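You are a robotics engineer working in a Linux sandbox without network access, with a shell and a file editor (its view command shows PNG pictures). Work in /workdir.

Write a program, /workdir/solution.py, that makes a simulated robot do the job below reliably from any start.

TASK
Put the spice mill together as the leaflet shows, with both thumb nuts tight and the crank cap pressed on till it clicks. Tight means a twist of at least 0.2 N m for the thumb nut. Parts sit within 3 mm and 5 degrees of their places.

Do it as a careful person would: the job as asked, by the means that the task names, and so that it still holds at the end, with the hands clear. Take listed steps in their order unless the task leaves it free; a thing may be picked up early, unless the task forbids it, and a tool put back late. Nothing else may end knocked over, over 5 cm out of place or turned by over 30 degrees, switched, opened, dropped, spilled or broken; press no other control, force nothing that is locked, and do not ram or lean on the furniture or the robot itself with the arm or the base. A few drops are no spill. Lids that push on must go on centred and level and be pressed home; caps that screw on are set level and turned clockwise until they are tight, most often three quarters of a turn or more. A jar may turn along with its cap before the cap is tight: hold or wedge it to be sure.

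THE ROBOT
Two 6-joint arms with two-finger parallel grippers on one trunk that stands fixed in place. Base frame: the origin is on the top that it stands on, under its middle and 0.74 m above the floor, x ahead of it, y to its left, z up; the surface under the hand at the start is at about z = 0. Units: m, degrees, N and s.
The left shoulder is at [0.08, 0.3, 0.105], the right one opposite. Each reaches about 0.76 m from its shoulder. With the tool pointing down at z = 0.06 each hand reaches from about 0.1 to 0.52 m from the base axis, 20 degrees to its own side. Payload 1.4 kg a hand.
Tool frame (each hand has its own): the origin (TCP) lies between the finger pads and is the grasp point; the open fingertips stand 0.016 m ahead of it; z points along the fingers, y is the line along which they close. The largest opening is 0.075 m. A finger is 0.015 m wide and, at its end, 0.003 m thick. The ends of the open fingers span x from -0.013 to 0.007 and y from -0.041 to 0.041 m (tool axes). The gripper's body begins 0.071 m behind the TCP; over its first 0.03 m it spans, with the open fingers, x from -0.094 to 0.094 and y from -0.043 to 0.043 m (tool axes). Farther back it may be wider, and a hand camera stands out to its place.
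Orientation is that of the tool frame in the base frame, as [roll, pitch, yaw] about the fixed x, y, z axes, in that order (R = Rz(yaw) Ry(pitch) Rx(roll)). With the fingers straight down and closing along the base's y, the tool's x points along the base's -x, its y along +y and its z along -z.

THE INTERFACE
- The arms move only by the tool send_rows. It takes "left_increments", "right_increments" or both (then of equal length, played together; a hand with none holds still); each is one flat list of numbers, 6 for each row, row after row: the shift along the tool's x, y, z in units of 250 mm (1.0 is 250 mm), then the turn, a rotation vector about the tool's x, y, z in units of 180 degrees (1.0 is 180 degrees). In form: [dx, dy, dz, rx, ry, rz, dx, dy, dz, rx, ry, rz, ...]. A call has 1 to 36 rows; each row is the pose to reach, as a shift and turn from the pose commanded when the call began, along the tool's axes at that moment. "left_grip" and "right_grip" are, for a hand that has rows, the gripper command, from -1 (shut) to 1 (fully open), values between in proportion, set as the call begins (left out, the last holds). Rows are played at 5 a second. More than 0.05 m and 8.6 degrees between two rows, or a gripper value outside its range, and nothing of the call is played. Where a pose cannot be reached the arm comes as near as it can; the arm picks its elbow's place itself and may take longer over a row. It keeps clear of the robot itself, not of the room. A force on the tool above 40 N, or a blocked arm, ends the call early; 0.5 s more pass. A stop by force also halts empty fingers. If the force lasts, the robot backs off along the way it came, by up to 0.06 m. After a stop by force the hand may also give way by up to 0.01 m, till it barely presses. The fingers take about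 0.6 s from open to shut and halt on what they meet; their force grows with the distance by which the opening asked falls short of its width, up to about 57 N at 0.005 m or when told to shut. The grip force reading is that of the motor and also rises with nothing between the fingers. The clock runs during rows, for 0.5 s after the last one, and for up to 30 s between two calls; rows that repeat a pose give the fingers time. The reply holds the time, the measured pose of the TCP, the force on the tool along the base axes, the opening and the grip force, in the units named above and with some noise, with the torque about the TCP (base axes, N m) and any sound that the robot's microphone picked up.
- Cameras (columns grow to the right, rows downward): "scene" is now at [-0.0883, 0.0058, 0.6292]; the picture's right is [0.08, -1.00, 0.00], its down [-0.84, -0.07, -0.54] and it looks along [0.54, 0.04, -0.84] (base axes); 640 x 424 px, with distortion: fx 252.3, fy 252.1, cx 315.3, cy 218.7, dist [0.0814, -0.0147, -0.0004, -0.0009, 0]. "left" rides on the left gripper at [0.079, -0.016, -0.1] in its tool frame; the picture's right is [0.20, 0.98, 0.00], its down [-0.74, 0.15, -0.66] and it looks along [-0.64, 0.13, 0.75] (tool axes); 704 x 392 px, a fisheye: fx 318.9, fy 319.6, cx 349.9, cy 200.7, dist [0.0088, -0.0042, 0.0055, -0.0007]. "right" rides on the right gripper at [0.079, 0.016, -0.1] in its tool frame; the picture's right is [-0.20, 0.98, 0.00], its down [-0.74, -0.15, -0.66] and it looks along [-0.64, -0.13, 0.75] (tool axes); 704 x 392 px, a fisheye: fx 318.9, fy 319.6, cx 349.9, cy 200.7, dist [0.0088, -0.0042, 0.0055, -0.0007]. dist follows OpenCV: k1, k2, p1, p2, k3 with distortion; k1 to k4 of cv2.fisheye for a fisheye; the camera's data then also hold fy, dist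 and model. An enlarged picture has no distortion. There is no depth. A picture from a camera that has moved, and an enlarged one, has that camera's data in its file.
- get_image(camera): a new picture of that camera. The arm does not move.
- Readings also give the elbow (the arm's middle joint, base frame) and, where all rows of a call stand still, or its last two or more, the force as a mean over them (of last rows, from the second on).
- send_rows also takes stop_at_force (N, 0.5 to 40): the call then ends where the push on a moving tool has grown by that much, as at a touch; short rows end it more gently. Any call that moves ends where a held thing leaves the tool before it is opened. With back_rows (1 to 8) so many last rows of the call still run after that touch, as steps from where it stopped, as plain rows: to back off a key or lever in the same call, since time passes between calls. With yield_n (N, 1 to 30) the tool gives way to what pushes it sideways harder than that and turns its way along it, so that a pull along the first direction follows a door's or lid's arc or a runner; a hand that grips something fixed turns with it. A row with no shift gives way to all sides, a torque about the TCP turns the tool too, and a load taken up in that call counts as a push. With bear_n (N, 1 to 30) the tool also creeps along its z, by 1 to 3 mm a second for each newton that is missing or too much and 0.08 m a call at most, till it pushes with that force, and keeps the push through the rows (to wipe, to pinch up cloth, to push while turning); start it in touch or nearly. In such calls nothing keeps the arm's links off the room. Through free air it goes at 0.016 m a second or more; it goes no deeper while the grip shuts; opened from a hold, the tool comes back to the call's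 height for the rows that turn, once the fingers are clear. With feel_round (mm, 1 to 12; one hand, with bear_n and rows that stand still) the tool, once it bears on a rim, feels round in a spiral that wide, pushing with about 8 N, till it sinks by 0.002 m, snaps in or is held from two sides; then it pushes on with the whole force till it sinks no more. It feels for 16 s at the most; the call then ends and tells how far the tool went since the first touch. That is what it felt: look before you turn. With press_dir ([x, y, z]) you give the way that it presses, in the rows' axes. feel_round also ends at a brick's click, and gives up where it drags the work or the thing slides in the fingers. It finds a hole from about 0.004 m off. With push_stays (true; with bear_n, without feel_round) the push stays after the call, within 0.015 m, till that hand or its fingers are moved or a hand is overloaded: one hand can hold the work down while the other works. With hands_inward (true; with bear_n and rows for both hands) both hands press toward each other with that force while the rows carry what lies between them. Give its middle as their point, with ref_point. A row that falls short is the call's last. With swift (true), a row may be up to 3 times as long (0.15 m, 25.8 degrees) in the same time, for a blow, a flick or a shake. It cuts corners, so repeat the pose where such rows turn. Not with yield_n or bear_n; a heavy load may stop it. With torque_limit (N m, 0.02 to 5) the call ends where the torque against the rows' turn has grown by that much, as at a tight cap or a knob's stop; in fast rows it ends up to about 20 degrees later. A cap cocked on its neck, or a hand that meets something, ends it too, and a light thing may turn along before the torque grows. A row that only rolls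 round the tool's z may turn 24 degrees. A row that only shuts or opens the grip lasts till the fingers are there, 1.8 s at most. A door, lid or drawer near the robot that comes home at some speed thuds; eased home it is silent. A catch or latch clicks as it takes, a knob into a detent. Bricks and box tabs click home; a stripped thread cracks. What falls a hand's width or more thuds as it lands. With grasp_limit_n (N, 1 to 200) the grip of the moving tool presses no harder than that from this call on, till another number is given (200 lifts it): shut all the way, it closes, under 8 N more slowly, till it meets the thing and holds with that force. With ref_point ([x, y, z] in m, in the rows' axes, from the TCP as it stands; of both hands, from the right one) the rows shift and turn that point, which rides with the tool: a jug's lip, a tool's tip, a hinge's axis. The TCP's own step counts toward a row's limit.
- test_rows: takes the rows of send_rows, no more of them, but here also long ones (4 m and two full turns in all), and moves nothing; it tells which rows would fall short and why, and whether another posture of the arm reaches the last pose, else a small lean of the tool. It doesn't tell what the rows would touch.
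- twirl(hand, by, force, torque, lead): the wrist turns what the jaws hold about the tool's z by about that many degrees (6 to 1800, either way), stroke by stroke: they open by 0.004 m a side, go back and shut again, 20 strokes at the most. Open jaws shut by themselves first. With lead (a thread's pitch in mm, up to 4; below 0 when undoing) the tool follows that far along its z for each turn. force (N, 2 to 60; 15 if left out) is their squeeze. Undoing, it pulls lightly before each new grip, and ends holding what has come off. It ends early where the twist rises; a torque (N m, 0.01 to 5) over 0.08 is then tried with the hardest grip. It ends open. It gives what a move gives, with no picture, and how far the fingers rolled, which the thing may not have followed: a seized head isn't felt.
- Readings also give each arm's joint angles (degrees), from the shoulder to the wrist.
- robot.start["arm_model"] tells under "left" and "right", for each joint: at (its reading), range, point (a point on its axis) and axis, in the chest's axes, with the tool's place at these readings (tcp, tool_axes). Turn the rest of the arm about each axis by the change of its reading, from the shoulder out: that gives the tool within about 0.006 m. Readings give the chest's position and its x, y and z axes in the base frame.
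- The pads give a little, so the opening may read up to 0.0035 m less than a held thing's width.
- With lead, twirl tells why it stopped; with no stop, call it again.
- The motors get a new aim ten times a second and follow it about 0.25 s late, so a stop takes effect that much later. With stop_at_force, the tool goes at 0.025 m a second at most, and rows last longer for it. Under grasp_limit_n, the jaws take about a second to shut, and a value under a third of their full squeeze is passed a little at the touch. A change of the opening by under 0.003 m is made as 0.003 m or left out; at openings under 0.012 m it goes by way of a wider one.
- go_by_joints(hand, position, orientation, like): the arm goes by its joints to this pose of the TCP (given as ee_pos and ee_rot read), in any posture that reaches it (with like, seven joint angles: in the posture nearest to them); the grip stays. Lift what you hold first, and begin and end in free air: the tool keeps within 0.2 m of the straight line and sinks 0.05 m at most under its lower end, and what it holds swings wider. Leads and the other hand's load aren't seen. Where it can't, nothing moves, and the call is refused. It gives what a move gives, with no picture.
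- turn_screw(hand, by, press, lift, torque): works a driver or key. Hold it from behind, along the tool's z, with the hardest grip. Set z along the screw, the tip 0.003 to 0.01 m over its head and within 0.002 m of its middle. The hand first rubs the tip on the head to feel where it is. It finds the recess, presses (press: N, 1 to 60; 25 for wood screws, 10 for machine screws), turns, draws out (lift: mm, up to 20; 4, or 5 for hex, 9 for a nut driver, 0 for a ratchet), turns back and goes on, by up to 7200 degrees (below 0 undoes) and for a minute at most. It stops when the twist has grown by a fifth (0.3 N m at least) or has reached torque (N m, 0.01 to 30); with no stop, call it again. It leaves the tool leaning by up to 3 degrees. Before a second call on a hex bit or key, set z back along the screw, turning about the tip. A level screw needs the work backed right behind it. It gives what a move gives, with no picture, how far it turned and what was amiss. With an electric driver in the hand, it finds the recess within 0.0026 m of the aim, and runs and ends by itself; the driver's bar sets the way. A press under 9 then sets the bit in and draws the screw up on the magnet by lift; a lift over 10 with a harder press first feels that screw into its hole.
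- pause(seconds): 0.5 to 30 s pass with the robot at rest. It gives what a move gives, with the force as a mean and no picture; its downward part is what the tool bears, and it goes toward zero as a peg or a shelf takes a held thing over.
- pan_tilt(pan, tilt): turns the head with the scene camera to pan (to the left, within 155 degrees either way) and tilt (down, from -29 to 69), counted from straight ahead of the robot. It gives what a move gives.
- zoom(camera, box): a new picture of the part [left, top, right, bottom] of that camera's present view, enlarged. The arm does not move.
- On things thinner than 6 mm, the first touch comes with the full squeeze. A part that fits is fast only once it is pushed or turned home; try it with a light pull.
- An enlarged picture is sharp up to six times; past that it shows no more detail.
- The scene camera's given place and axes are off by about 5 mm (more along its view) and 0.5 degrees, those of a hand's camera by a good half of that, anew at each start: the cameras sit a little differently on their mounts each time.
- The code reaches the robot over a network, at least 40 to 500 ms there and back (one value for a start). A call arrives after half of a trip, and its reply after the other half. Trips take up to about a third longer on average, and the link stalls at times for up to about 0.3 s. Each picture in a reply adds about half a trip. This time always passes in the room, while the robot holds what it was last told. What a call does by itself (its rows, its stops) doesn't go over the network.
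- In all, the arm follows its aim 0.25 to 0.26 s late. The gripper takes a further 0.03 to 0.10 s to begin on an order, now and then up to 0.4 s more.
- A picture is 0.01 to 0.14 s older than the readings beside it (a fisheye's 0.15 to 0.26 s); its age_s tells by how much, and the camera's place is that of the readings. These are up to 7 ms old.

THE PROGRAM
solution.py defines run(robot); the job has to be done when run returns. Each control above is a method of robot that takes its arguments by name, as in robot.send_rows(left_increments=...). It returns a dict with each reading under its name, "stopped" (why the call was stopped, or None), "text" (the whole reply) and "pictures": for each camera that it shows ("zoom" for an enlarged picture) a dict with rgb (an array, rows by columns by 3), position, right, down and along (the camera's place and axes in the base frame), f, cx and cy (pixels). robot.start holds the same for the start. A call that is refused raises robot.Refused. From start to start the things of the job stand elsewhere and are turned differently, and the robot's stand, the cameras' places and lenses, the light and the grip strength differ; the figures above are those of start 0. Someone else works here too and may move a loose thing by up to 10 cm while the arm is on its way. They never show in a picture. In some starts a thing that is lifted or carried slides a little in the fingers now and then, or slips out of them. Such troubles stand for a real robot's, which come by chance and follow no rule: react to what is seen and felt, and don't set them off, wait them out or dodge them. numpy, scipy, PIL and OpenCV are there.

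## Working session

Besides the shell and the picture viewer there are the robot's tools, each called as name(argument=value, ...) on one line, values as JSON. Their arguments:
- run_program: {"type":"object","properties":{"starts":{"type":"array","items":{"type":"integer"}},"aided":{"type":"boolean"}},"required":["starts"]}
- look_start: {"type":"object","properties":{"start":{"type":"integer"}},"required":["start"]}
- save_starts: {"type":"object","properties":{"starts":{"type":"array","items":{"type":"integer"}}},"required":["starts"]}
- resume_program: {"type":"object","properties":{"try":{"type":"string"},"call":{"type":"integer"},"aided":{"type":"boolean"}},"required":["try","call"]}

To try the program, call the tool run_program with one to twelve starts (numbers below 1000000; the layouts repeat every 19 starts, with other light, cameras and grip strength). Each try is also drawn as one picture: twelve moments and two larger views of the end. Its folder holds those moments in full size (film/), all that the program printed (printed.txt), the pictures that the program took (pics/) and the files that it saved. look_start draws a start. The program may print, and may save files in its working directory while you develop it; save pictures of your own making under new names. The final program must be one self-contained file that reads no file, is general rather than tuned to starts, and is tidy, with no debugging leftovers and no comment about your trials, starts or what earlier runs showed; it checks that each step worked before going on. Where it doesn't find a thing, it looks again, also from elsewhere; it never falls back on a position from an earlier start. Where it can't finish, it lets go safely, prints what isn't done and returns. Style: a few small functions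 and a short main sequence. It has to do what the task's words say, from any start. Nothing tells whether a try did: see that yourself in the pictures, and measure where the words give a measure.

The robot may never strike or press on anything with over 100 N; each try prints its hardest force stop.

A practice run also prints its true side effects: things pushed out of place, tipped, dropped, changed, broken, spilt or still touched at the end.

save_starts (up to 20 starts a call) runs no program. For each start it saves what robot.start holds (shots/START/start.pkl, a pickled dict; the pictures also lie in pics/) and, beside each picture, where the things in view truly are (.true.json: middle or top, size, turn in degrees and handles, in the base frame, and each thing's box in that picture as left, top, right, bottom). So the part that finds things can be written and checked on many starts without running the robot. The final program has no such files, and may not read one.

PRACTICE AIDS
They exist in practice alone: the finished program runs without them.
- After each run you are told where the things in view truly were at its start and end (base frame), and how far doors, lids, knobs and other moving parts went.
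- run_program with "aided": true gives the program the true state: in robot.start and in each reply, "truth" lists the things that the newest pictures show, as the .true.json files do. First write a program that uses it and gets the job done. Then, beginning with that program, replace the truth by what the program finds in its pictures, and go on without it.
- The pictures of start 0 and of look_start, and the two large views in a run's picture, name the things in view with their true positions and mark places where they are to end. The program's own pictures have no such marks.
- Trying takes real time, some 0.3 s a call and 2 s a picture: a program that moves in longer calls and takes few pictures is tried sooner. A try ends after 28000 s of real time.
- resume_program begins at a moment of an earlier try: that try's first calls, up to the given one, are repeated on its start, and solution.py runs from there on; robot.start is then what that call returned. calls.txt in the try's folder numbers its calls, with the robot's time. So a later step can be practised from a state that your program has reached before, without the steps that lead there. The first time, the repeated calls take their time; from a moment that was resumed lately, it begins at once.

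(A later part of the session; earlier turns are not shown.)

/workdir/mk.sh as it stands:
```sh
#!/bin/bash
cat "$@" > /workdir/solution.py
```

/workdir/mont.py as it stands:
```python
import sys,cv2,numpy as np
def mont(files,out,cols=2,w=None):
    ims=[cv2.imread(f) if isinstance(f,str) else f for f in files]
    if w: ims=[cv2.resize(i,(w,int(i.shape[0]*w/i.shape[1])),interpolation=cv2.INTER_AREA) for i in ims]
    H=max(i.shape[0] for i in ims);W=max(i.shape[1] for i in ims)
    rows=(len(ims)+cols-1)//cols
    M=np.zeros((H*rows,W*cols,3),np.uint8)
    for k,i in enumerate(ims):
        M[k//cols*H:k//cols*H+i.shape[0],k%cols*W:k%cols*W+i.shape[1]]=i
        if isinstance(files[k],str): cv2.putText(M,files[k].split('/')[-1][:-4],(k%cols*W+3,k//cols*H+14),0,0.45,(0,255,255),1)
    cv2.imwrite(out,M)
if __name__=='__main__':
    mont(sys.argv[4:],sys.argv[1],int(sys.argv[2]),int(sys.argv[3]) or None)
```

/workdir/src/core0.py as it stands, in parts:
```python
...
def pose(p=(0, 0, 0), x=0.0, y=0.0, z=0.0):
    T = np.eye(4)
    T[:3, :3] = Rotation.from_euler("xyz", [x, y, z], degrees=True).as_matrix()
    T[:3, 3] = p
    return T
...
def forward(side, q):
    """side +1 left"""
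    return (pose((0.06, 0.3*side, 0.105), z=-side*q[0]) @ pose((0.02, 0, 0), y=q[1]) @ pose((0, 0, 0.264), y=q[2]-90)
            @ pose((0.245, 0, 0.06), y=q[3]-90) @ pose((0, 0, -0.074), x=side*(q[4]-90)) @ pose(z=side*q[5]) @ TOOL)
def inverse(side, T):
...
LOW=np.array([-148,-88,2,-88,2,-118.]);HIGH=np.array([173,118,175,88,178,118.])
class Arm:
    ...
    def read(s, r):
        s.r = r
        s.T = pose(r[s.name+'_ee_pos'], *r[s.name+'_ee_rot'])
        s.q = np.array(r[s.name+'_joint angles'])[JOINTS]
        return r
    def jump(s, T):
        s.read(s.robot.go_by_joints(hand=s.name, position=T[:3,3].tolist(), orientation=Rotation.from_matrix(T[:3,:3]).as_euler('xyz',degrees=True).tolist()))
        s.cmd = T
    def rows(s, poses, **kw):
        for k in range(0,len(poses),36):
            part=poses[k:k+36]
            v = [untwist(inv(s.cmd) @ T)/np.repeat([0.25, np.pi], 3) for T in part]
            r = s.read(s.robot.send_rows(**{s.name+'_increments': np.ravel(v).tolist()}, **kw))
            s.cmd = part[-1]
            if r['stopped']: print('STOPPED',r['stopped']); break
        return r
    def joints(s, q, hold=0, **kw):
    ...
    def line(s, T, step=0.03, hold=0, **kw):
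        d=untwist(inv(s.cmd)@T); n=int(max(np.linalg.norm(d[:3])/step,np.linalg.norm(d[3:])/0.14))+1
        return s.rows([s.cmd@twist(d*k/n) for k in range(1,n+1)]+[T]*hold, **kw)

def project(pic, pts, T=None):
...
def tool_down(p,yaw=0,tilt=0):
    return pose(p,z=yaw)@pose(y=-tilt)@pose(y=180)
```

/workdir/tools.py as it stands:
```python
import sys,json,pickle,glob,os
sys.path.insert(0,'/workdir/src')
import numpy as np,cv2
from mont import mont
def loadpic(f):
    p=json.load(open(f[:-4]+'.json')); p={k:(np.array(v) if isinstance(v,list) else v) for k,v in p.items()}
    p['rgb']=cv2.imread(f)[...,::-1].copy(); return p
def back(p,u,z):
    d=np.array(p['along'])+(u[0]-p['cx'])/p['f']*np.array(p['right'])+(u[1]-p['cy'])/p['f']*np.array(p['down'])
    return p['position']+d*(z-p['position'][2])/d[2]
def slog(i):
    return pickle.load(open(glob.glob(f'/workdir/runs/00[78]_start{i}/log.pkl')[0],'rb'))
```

View /workdir/tmp/a.png

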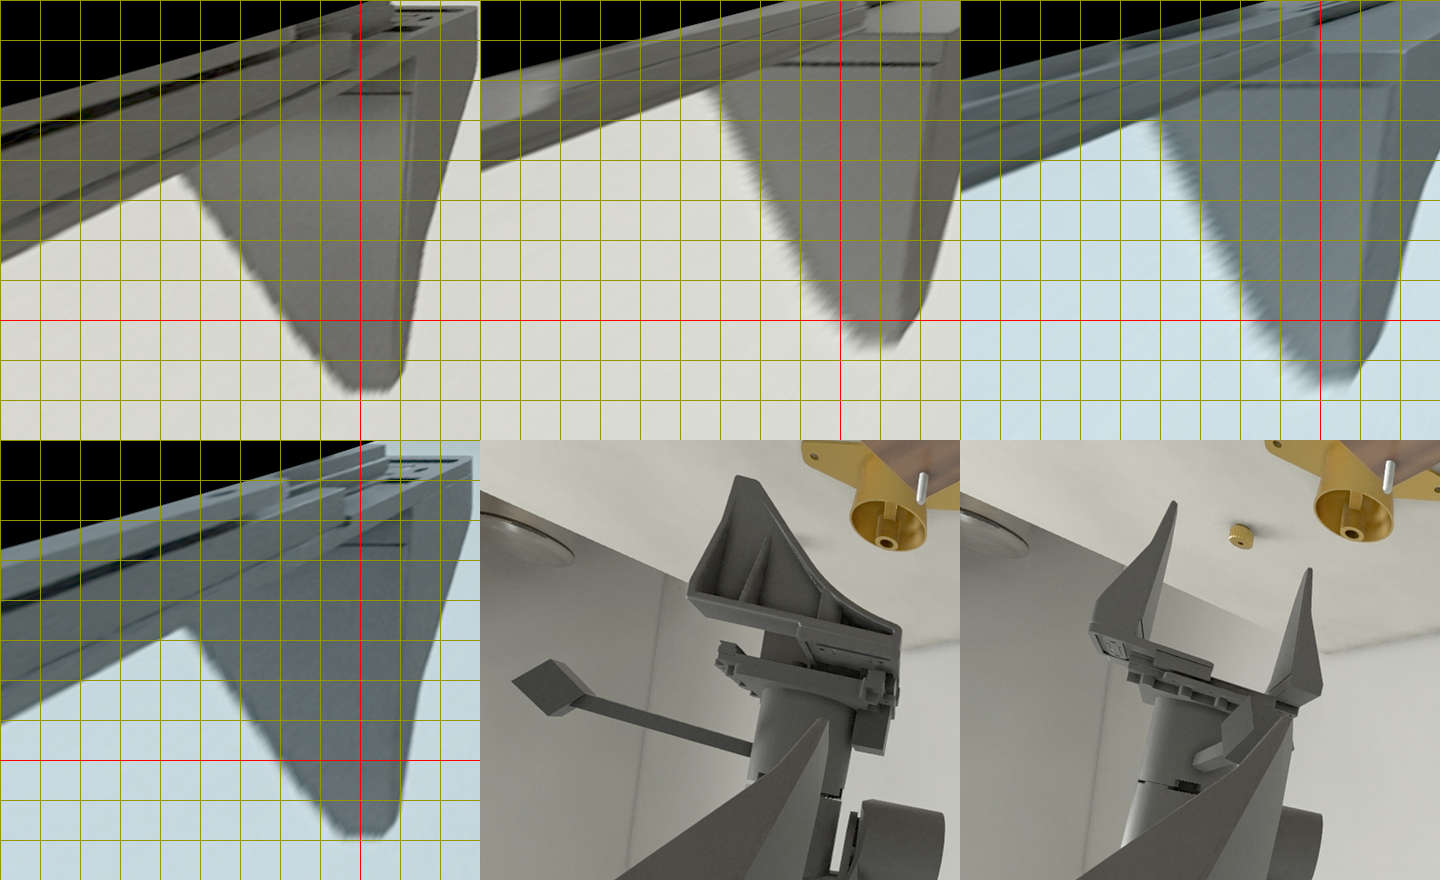

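```bash
cd /workdir; cat > exp/calib.py <<'E'
def zoom_at(robot,a,pic,p,w):
    u=project(pic,p); u=np.clip(u,[w,w],[704-w,392-w])
    return robot.zoom(camera=a.name,box=[int(u[0]-w),int(u[1]-w),int(u[0]+w),int(u[1]+w)])
def run(robot):
    L,R=arms=[Arm(robot,n) for n in ('left','right')]
    log=[]; fr=[]; rng=np.random.default_rng(1)
    for a in arms:
        a.cmd=a.T
        a.joints([a.q[0],0,88,75,90,0]); a.jump(forward(a.side,[5,-5,88,75,90,0]))
    def rec(tag,a,r): log.append((tag,a.name,a.r,r))
    for a in arms:
        a.joints([5,-25,75,60,90,0])
        for g in (0,1):
            a.rows([a.cmd]*6,**{a.name+'_grip':g})
            pic=robot.start['pictures'][a.name]
            T0=pose(robot.start[a.name+'_ee_pos'],*robot.start[a.name+'_ee_rot'])
            rec('fingerzoom',a,zoom_at(robot,a,pic,T0[:3,3],130 if g==1 else 80))
    robot.pan_tilt(pan=0,tilt=58); rec('scene',L,robot.get_image(camera='scene'))
    c=np.array([0.3255,-0.02,0])
    for a in arms:
        az=np.degrees(np.arctan2(c[1]-0.3*a.side,c[0]-0.06))
        a.joints(inverse(a.side,tool_down([c[0],c[1],0.22],az,25)))
        k=0
        while k<14:
            yaw=az+rng.uniform(-90,90); tilt=rng.uniform(-5,30)
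            T=tool_down([c[0],c[1],rng.uniform(.145,.2)],yaw,tilt)@pose((rng.uniform(-.02,.07),rng.uniform(-.07,.07),0),x=rng.uniform(-20,20))
            q=inverse(a.side,T)
            if (q<LOW+5).any() or (q>HIGH-5).any() or T[2,3]<0.145: continue
            k+=1
            a.joints(q,hold=2); a.r['cmd']=q
            rec('mill',a,robot.get_image(camera=a.name))
        q=inverse(a.side,tool_down([c[0],c[1],0.18],az,20)); a.joints(q)
        d=np.zeros(6)
        for k in range(70):
            d=np.clip(d+rng.normal(0,1,6)*rng.choice([0.25,0.6,1.2]),-4,4)
            a.joints(q+d); fr.append((a.name,q+d,a.q,inverse(a.side,a.T)))
        a.joints([5,-25,75,60,90,0])
    pickle.dump((log,fr),open('log.pkl','wb'))
E
./mk.sh src/core0.py exp/calib.py
```

```text
(no output)
```

run_program(starts=[3,4,13], aided=true)

```text
start 3: the program ran to its end; ended at 282 s after 218 calls; force stops 0; side effects: none; picture: runs/010_start3/film.png
truly, at the start (base frame, m): mill drawer middle [0.306, 0.155, 0.02], turned -95.0 degrees; ring burr middle [0.147, 0.193, 0.013], turned -107.0 degrees; burr spindle middle [0.334, 0.295, 0.063], turned -103.0 degrees; brass hopper middle [0.427, -0.169, 0.032], turned 39.0 degrees; mill crank middle [0.198, -0.121, 0.016], turned -44.0 degrees; thumb nut middle [0.211, 0.078, 0.009], turned 63.0 degrees; thumb nut middle [0.42, -0.364, 0.009], turned -179.0 degrees; crank cap middle [0.255, 0.261, 0.009], turned 131.0 degrees; spindle block middle [0.334, 0.295, 0.008], turned -103.0 degrees; leaflet middle [0.578, 0.182, 0.133], turned -97.0 degrees
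truly, at the end (base frame, m): mill drawer middle [0.306, 0.155, 0.02], turned -95.0 degrees; ring burr middle [0.147, 0.193, 0.013], turned -107.0 degrees; burr spindle middle [0.334, 0.295, 0.063], turned -103.0 degrees; brass hopper middle [0.427, -0.169, 0.032], turned 39.0 degrees; mill crank middle [0.198, -0.121, 0.016], turned -44.0 degrees; thumb nut middle [0.211, 0.078, 0.009], turned 63.0 degrees; thumb nut middle [0.42, -0.364, 0.009], turned -179.0 degrees; crank cap middle [0.255, 0.261, 0.009], turned 131.0 degrees; spindle block middle [0.334, 0.295, 0.008], turned -103.0 degrees; leaflet middle [0.578, 0.182, 0.133], turned -97.0 degrees

start 4: the program ran to its end; ended at 224 s after 218 calls; force stops 0; side effects: none; picture: runs/010_start4/film.png
truly, at the start (base frame, m): mill drawer middle [0.196, 0.217, 0.02], turned -65.0 degrees; ring burr middle [0.447, 0.143, 0.013], turned 158.0 degrees; burr spindle middle [0.33, 0.256, 0.063], turned -126.0 degrees; brass hopper middle [0.431, -0.231, 0.032], turned -36.0 degrees; mill crank middle [0.103, -0.04, 0.016], turned -81.0 degrees; thumb nut middle [0.461, 0.038, 0.009], turned 178.0 degrees; thumb nut middle [0.229, -0.282, 0.009], turned -41.0 degrees; crank cap middle [0.471, 0.28, 0.009], turned 76.0 degrees; spindle block middle [0.33, 0.256, 0.008], turned -126.0 degrees; leaflet middle [0.629, 0.18, 0.133], turned -90.0 degrees
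truly, at the end (base frame, m): mill drawer middle [0.196, 0.217, 0.02], turned -65.0 degrees; ring burr middle [0.447, 0.143, 0.013], turned 158.0 degrees; burr spindle middle [0.33, 0.256, 0.063], turned -126.0 degrees; brass hopper middle [0.431, -0.231, 0.032], turned -36.0 degrees; mill crank middle [0.103, -0.04, 0.016], turned -81.0 degrees; thumb nut middle [0.461, 0.038, 0.009], turned 178.0 degrees; thumb nut middle [0.229, -0.282, 0.009], turned -41.0 degrees; crank cap middle [0.471, 0.28, 0.009], turned 76.0 degrees; spindle block middle [0.33, 0.256, 0.008], turned -126.0 degrees; leaflet middle [0.629, 0.18, 0.133], turned -90.0 degrees

start 13: the program ran to its end; ended at 287 s after 218 calls; force stops 0; side effects: none; picture: runs/010_start13/film.png
truly, at the start (base frame, m): mill drawer middle [0.21, 0.156, 0.02], turned 157.0 degrees; ring burr middle [0.314, 0.148, 0.013], turned -114.0 degrees; burr spindle middle [0.426, 0.208, 0.063], turned -59.0 degrees; brass hopper middle [0.516, -0.315, 0.032], turned -117.0 degrees; mill crank middle [0.338, -0.304, 0.016], turned 160.0 degrees; thumb nut middle [0.129, -0.044, 0.009], turned 159.0 degrees; thumb nut middle [0.389, -0.232, 0.009], turned 159.0 degrees; crank cap middle [0.354, 0.222, 0.009], turned 44.0 degrees; spindle block middle [0.426, 0.208, 0.008], turned -59.0 degrees; leaflet middle [0.617, 0.177, 0.133], turned -92.0 degrees
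truly, at the end (base frame, m): mill drawer middle [0.21, 0.156, 0.02], turned 157.0 degrees; ring burr middle [0.314, 0.148, 0.013], turned -114.0 degrees; burr spindle middle [0.426, 0.208, 0.063], turned -59.0 degrees; brass hopper middle [0.516, -0.315, 0.032], turned -117.0 degrees; mill crank middle [0.338, -0.304, 0.016], turned 160.0 degrees; thumb nut middle [0.129, -0.044, 0.009], turned 159.0 degrees; thumb nut middle [0.389, -0.232, 0.009], turned 159.0 degrees; crank cap middle [0.354, 0.222, 0.009], turned 44.0 degrees
```

```bash
cd /workdir; python3 -c "import matplotlib" ; cat > plot.py <<'E'
import cv2,numpy as np
def plot(series,w=700,h=200,title='',lines=True,xl=None,yl=None):
    im=np.full((h,w,3),255,np.uint8); cols=[(200,0,0),(0,0,220),(0,150,0),(0,150,200),(150,0,150),(0,0,0)]
    X=np.concatenate([np.asarray(s[0],float) for s in series]);Y=np.concatenate([np.asarray(s[1],float) for s in series])
    x0,x1=xl or (X.min(),X.max());y0,y1=yl or (Y.min(),Y.max())
    f=lambda x,y:(int(10+(x-x0)/(x1-x0+1e-9)*(w-20)),int(h-10-(y-y0)/(y1-y0+1e-9)*(h-20)))
    cv2.line(im,f(x0,0),f(x1,0),(200,200,200));cv2.line(im,f(0,y0),f(0,y1),(200,200,200))
    for s,c in zip(series,cols):
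        P=[f(x,y) for x,y in zip(*s)]
        for p in P: cv2.circle(im,p,2,c,-1)
        if lines: cv2.polylines(im,[np.array(P)],False,c,1,cv2.LINE_AA)
    cv2.putText(im,f'{title} x[{x0:.2f},{x1:.2f}] y[{y0:.2f},{y1:.2f}]',(5,12),0,0.4,(0,0,0)); return im
E
python3 - <<'E'
from tools import *
from plot import plot
ims=[]
for st,h in ((3,'left'),(3,'right'),(13,'left')):
  log,fr=pickle.load(open(f'runs/010_start{st}/log.pkl','rb'))
  c=np.array([f[1] for f in fr if f[0]==h]);m=np.array([f[2] for f in fr if f[0]==h])
  for j in range(6):
    ims.append(plot([(c[1:,j]-m[:-1,j],np.diff(m[:,j]))],250,250,f'{h} j{j}',False,(-3.5,3.5),(-3.5,3.5)))
mont(ims,'tmp/a.png',6)
E
```

```text
Traceback (most recent call last):
  File "<string>", line 1, in <module>
    import matplotlib
ModuleNotFoundError: No module named 'matplotlib'
```

View /workdir/tmp/a.png

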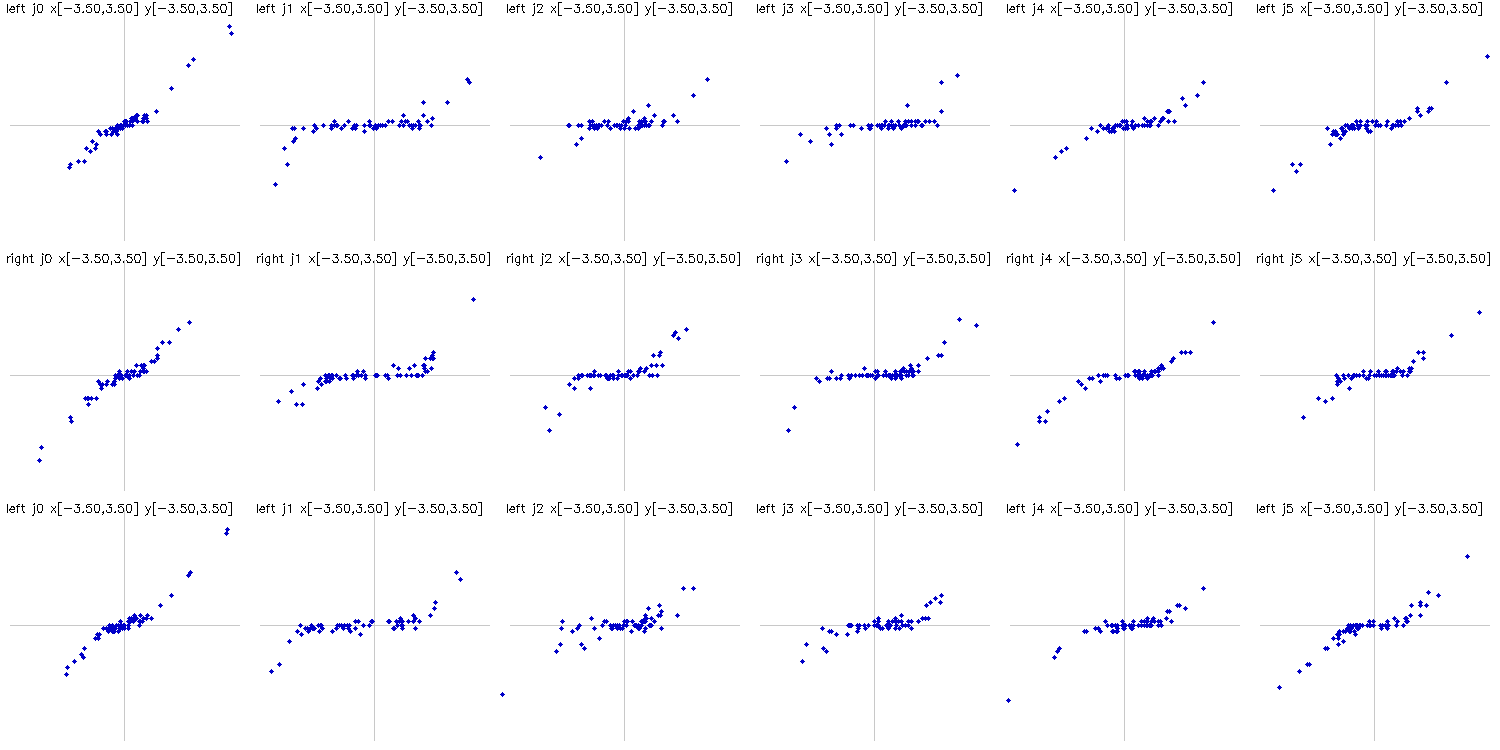

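```bash
cd /workdir; cat > exp/fric.py <<'E'
def run(robot):
    L,R=arms=[Arm(robot,n) for n in ('left','right')]
    out={}; rng=np.random.default_rng(1)
    W=np.array([.65,1.9,1.2,1.8,1.0,1.1])
    a=L
    a.cmd=a.T
    a.joints([a.q[0],0,88,75,90,0]); a.jump(forward(a.side,[5,-5,88,75,90,0]))
    c=np.array([0.3255,-0.02,0])
    az=np.degrees(np.arctan2(c[1]-0.3*a.side,c[0]-0.06))
    q=inverse(a.side,tool_down([c[0],c[1],0.16],az,20)); a.joints(q)
    def go(tag,*qs):
        a.rows([forward(1,x) for x in qs]); out.setdefault(tag,[]).append((qs[-1]-q,inverse(1,a.T)-q,a.r['time']))
    def dither(t,amp=2.0,n=8,rep=1): return [t+W*amp*(1-k/n)*(-1)**k for k in range(n+1) for _ in range(rep)]
    go('creep',*dither(q)); m=a.q.copy()
    for s in (0.6,0,-0.6,0):
        for k in range(6): go('creep',*[m+W*s]*5)
    sg=np.array([1,1,-1,1,1,1])
    for k in list(range(0,25))+list(range(25,-25,-1)): go('ramp',q+sg*W*k*0.1)
    for amp,n,rep in ((2,8,1),(3,12,1),(4,16,1),(1.6,8,2),(2,12,2)):
        for k in range(10):
            t=q+rng.normal(0,1,6); go(f'dither{amp},{n},{rep}',*dither(t,amp,n,rep))
    for s in (1,-1):
      for amp in (0.8,1.0,1.2,1.4,1.6,1.8,2.0,2.4,2.8):
        for k in range(2):
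            m=inverse(1,a.T); go('pulse',m+sg*W*amp*s,m); out['pulse'][-1]+=(amp*s,(inverse(1,a.T)-m)*sg)
    pickle.dump(out,open('log.pkl','wb'))
E
./mk.sh src/core0.py exp/fric.py
```

```text
(no output)
```

run_program(starts=[3], aided=true)

```text
start 3: the program crashed; ended at 6 s after 4 calls; force stops 0; side effects: none; picture: runs/011_start3/film.png
truly, at the start (base frame, m): mill drawer middle [0.306, 0.155, 0.02], turned -95.0 degrees; ring burr middle [0.147, 0.193, 0.013], turned -107.0 degrees; burr spindle middle [0.334, 0.295, 0.063], turned -103.0 degrees; brass hopper middle [0.427, -0.169, 0.032], turned 39.0 degrees; mill crank middle [0.198, -0.121, 0.016], turned -44.0 degrees; thumb nut middle [0.211, 0.078, 0.009], turned 63.0 degrees; thumb nut middle [0.42, -0.364, 0.009], turned -179.0 degrees; crank cap middle [0.255, 0.261, 0.009], turned 131.0 degrees; spindle block middle [0.334, 0.295, 0.008], turned -103.0 degrees; leaflet middle [0.578, 0.182, 0.133], turned -97.0 degrees
truly, at the end (base frame, m): mill drawer middle [0.306, 0.155, 0.02], turned -95.0 degrees; ring burr middle [0.147, 0.193, 0.013], turned -107.0 degrees; burr spindle middle [0.334, 0.295, 0.063], turned -103.0 degrees; brass hopper middle [0.427, -0.169, 0.032], turned 39.0 degrees; mill crank middle [0.198, -0.121, 0.016], turned -44.0 degrees; thumb nut middle [0.211, 0.078, 0.009], turned 63.0 degrees; thumb nut middle [0.42, -0.364, 0.009], turned -179.0 degrees; crank cap middle [0.255, 0.261, 0.009], turned 131.0 degrees; leaflet middle [0.578, 0.182, 0.133], turned -97.0 degrees; spindle block middle [0.334, 0.295, 0.008], turned -103.0 degrees
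Traceback (most recent call last):
  File "solution.py", line 101, in run
    go('creep',*dither(q)); m=a.q.copy()
    ~~^^^^^^^^^^^^^^^^^^^^
  File "solution.py", line 99, in go
    a.rows([forward(1,x) for x in qs]); out.setdefault(tag,[]).append((qs[-1]-q,inverse(1,a.T)-q,a.r['time']))
    ~~~~~~^^^^^^^^^^^^^^^^^^^^^^^^^^^^
  File "solution.py", line 56, in rows
    r = s.read(s.robot.send_rows(**{s.name+'_increments': np.ravel(v).tolist()}, **kw))
               ~~~~~~~~~~~~~~~~~^^^^^^^^^^^^^^^^^^^^^^^^^^^^^^^^^^^^^^^^^^^^^^^^^^^^^^
Refused: row 1 steps farther than a row can; nothing moved
```

```bash
cd /workdir; python3 - <<'E'
from tools import *
from plot import plot
np.set_printoptions(precision=2,suppress=True,linewidth=160)
o=pickle.load(open('runs/011_start3/log.pkl','rb'));ims=[]
for tag in ('creep','ramp'):
    c=np.array([x[0] for x in o[tag]]);m=np.array([x[1] for x in o[tag]]);t=np.arange(len(c))
    for j in range(6): ims.append(plot([(t,c[:,j]),(t,m[:,j])],500,200,f'{tag} j{j}'))
for j in range(6): ims.append(plot([([x[3] for x in o['pulse']],[x[4][j] for x in o['pulse']])],500,200,f'pulse j{j}',False))
mont(ims,'tmp/a.png',3)
for tag in o:
    if 'dith' in tag:
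        e=np.array([x[1]-x[0] for x in o[tag]]); print(tag,e.mean(0),e.std(0))
E
```

```text
Traceback (most recent call last):
  File "<stdin>", line 4, in <module>
FileNotFoundError: [Errno 2] No such file or directory: 'runs/011_start3/log.pkl'
```

View /workdir/tmp/a.png

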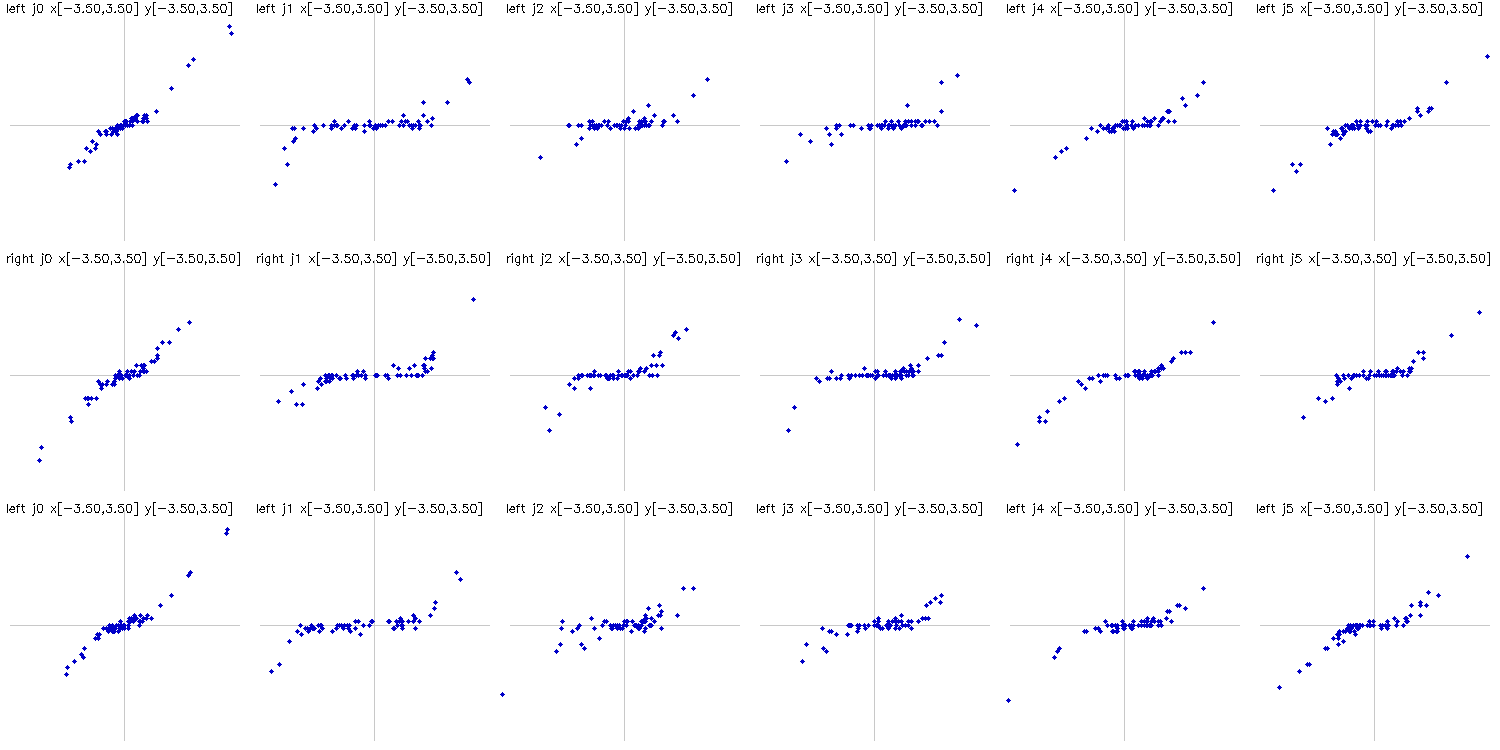

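```bash
cd /workdir; rm tmp/a.png; python3 - <<'E'
s=open('exp/fric.py').read()
s=s.replace("a.rows([forward(1,x) for x in qs]);","a.rows([forward(1,x) for x in qs],swift=tag.startswith('dith'));")
s=s.replace("[t+W*amp*","[t+np.array([1,1,-1,-1,1,1])*W*amp*").replace("go('creep',*dither(q))","go('dith0',*dither(q))").replace("sg=np.array([1,1,-1,1,1,1])","sg=np.array([1,1,-1,-1,1,1])").replace("(4,16,1),","")
open('exp/fric.py','w').write(s)
E
./mk.sh src/core0.py exp/fric.py
```

```text
(no output)
```

run_program(starts=[3], aided=true)

```text
start 3: the program crashed; ended at 347 s after 179 calls; force stops 0; side effects: none; picture: runs/012_start3/film.png
truly, at the start (base frame, m): mill drawer middle [0.306, 0.155, 0.02], turned -95.0 degrees; ring burr middle [0.147, 0.193, 0.013], turned -107.0 degrees; burr spindle middle [0.334, 0.295, 0.063], turned -103.0 degrees; brass hopper middle [0.427, -0.169, 0.032], turned 39.0 degrees; mill crank middle [0.198, -0.121, 0.016], turned -44.0 degrees; thumb nut middle [0.211, 0.078, 0.009], turned 63.0 degrees; thumb nut middle [0.42, -0.364, 0.009], turned -179.0 degrees; crank cap middle [0.255, 0.261, 0.009], turned 131.0 degrees; spindle block middle [0.334, 0.295, 0.008], turned -103.0 degrees; leaflet middle [0.578, 0.182, 0.133], turned -97.0 degrees
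truly, at the end (base frame, m): mill drawer middle [0.306, 0.155, 0.02], turned -95.0 degrees; ring burr middle [0.147, 0.193, 0.013], turned -107.0 degrees; burr spindle middle [0.334, 0.295, 0.063], turned -103.0 degrees; brass hopper middle [0.427, -0.169, 0.032], turned 39.0 degrees; mill crank middle [0.198, -0.121, 0.016], turned -44.0 degrees; thumb nut middle [0.211, 0.078, 0.009], turned 63.0 degrees; thumb nut middle [0.42, -0.364, 0.009], turned -179.0 degrees; crank cap middle [0.255, 0.261, 0.009], turned 131.0 degrees; spindle block middle [0.334, 0.295, 0.008], turned -103.0 degrees; leaflet middle [0.578, 0.182, 0.133], turned -97.0 degrees
Traceback (most recent call last):
  File "solution.py", line 112, in run
    m=inverse(1,a.T); go('pulse',m+sg*W*amp*s,m); out['pulse'][-1]+=(amp*s,(inverse(1,a.T)-m)*sg)
                      ~~^^^^^^^^^^^^^^^^^^^^^^^^
  File "solution.py", line 99, in go
    a.rows([forward(1,x) for x in qs],swift=tag.startswith('dith')); out.setdefault(tag,[]).append((qs[-1]-q,inverse(1,a.T)-q,a.r['time']))
    ~~~~~~^^^^^^^^^^^^^^^^^^^^^^^^^^^^^^^^^^^^^^^^^^^^^^^^^^^^^^^^^
  File "solution.py", line 56, in rows
    r = s.read(s.robot.send_rows(**{s.name+'_increments': np.ravel(v).tolist()}, **kw))
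               ~~~~~~~~~~~~~~~~~^^^^^^^^^^^^^^^^^^^^^^^^^^^^^^^^^^^^^^^^^^^^^^^^^^^^^^
Refused: row 1 steps farther than a row can; nothing moved
```

```bash
cd /workdir; python3 - <<'E'
from tools import *
from plot import plot
np.set_printoptions(precision=2,suppress=True,linewidth=160)
o=pickle.load(open('runs/012_start3/log.pkl','rb'));ims=[]
for tag in ('creep','ramp'):
    c=np.array([x[0] for x in o[tag]]);m=np.array([x[1] for x in o[tag]]);t=np.arange(len(c))
    for j in range(6): ims.append(plot([(t,c[:,j]),(t,m[:,j])],500,200,f'{tag} j{j}'))
for j in range(6): ims.append(plot([([x[3] for x in o['pulse']],[x[4][j] for x in o['pulse']])],500,200,f'pulse j{j}',False))
mont(ims,'tmp/a.png',3)
for tag in o:
    if 'dith' in tag:
        e=np.array([x[1]-x[0] for x in o[tag]]); print(tag,e.mean(0),e.std(0))
E
```

```text
Traceback (most recent call last):
  File "<stdin>", line 4, in <module>
FileNotFoundError: [Errno 2] No such file or directory: 'runs/012_start3/log.pkl'
```

View /workdir/tmp/a.png

```text
The path /workdir/tmp/a.png does not exist. Please provide a valid path.
```

```bash
cd /workdir; sed -i "s/swift=tag.startswith('dith')/swift=tag.startswith('dith') or tag=='pulse'/" exp/fric.py; ./mk.sh src/core0.py exp/fric.py
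```

```text
(no output)
```

run_program(starts=[3], aided=true)

```text
start 3: the program ran to its end; ended at 348 s after 179 calls; force stops 0; side effects: none; picture: runs/013_start3/film.png
truly, at the start (base frame, m): mill drawer middle [0.306, 0.155, 0.02], turned -95.0 degrees; ring burr middle [0.147, 0.193, 0.013], turned -107.0 degrees; burr spindle middle [0.334, 0.295, 0.063], turned -103.0 degrees; brass hopper middle [0.427, -0.169, 0.032], turned 39.0 degrees; mill crank middle [0.198, -0.121, 0.016], turned -44.0 degrees; thumb nut middle [0.211, 0.078, 0.009], turned 63.0 degrees; thumb nut middle [0.42, -0.364, 0.009], turned -179.0 degrees; crank cap middle [0.255, 0.261, 0.009], turned 131.0 degrees; spindle block middle [0.334, 0.295, 0.008], turned -103.0 degrees; leaflet middle [0.578, 0.182, 0.133], turned -97.0 degrees
truly, at the end (base frame, m): mill drawer middle [0.306, 0.155, 0.02], turned -95.0 degrees; ring burr middle [0.147, 0.193, 0.013], turned -107.0 degrees; burr spindle middle [0.334, 0.295, 0.063], turned -103.0 degrees; brass hopper middle [0.427, -0.169, 0.032], turned 39.0 degrees; mill crank middle [0.198, -0.121, 0.016], turned -44.0 degrees; thumb nut middle [0.211, 0.078, 0.009], turned 63.0 degrees; thumb nut middle [0.42, -0.364, 0.009], turned -179.0 degrees; crank cap middle [0.255, 0.261, 0.009], turned 131.0 degrees; spindle block middle [0.334, 0.295, 0.008], turned -103.0 degrees; leaflet middle [0.578, 0.182, 0.133], turned -97.0 degrees
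```

```bash
cd /workdir; python3 - <<'E'
from tools import *
from plot import plot
np.set_printoptions(precision=2,suppress=True,linewidth=160)
o=pickle.load(open('runs/013_start3/log.pkl','rb'));ims=[]
for tag in ('creep','ramp'):
    c=np.array([x[0] for x in o[tag]]);m=np.array([x[1] for x in o[tag]]);t=np.arange(len(c))
    for j in range(6): ims.append(plot([(t,c[:,j]),(t,m[:,j])],500,200,f'{tag} j{j}'))
for j in range(6): ims.append(plot([([x[3] for x in o['pulse']],[x[4][j] for x in o['pulse']])],500,200,f'pulse j{j}',False))
mont(ims,'tmp/a.png',3)
for tag in o:
    if 'dith' in tag:
        e=np.array([x[1]-x[0] for x in o[tag]]); print(tag,e.mean(0),e.std(0))
E
```

```text
dith0 [-0.03  0.16  1.3  -0.86 -0.14  0.18] [0. 0. 0. 0. 0. 0.]
dither2,8,1 [ 0.03  0.29  0.4  -0.22  0.06  0.08] [0.14 0.3  0.51 0.47 0.43 0.31]
dither3,12,1 [ 0.02 -0.02  0.87 -0.4   0.04  0.09] [0.23 0.4  0.55 0.48 0.12 0.28]
dither1.6,8,2 [-0.03  0.42 -0.08  0.29  0.02 -0.06] [0.13 0.37 0.3  0.18 0.16 0.18]
dither2,12,2 [-0.03  0.37 -0.09  0.22 -0.03 -0.06] [0.15 0.35 0.54 0.34 0.07 0.16]
```

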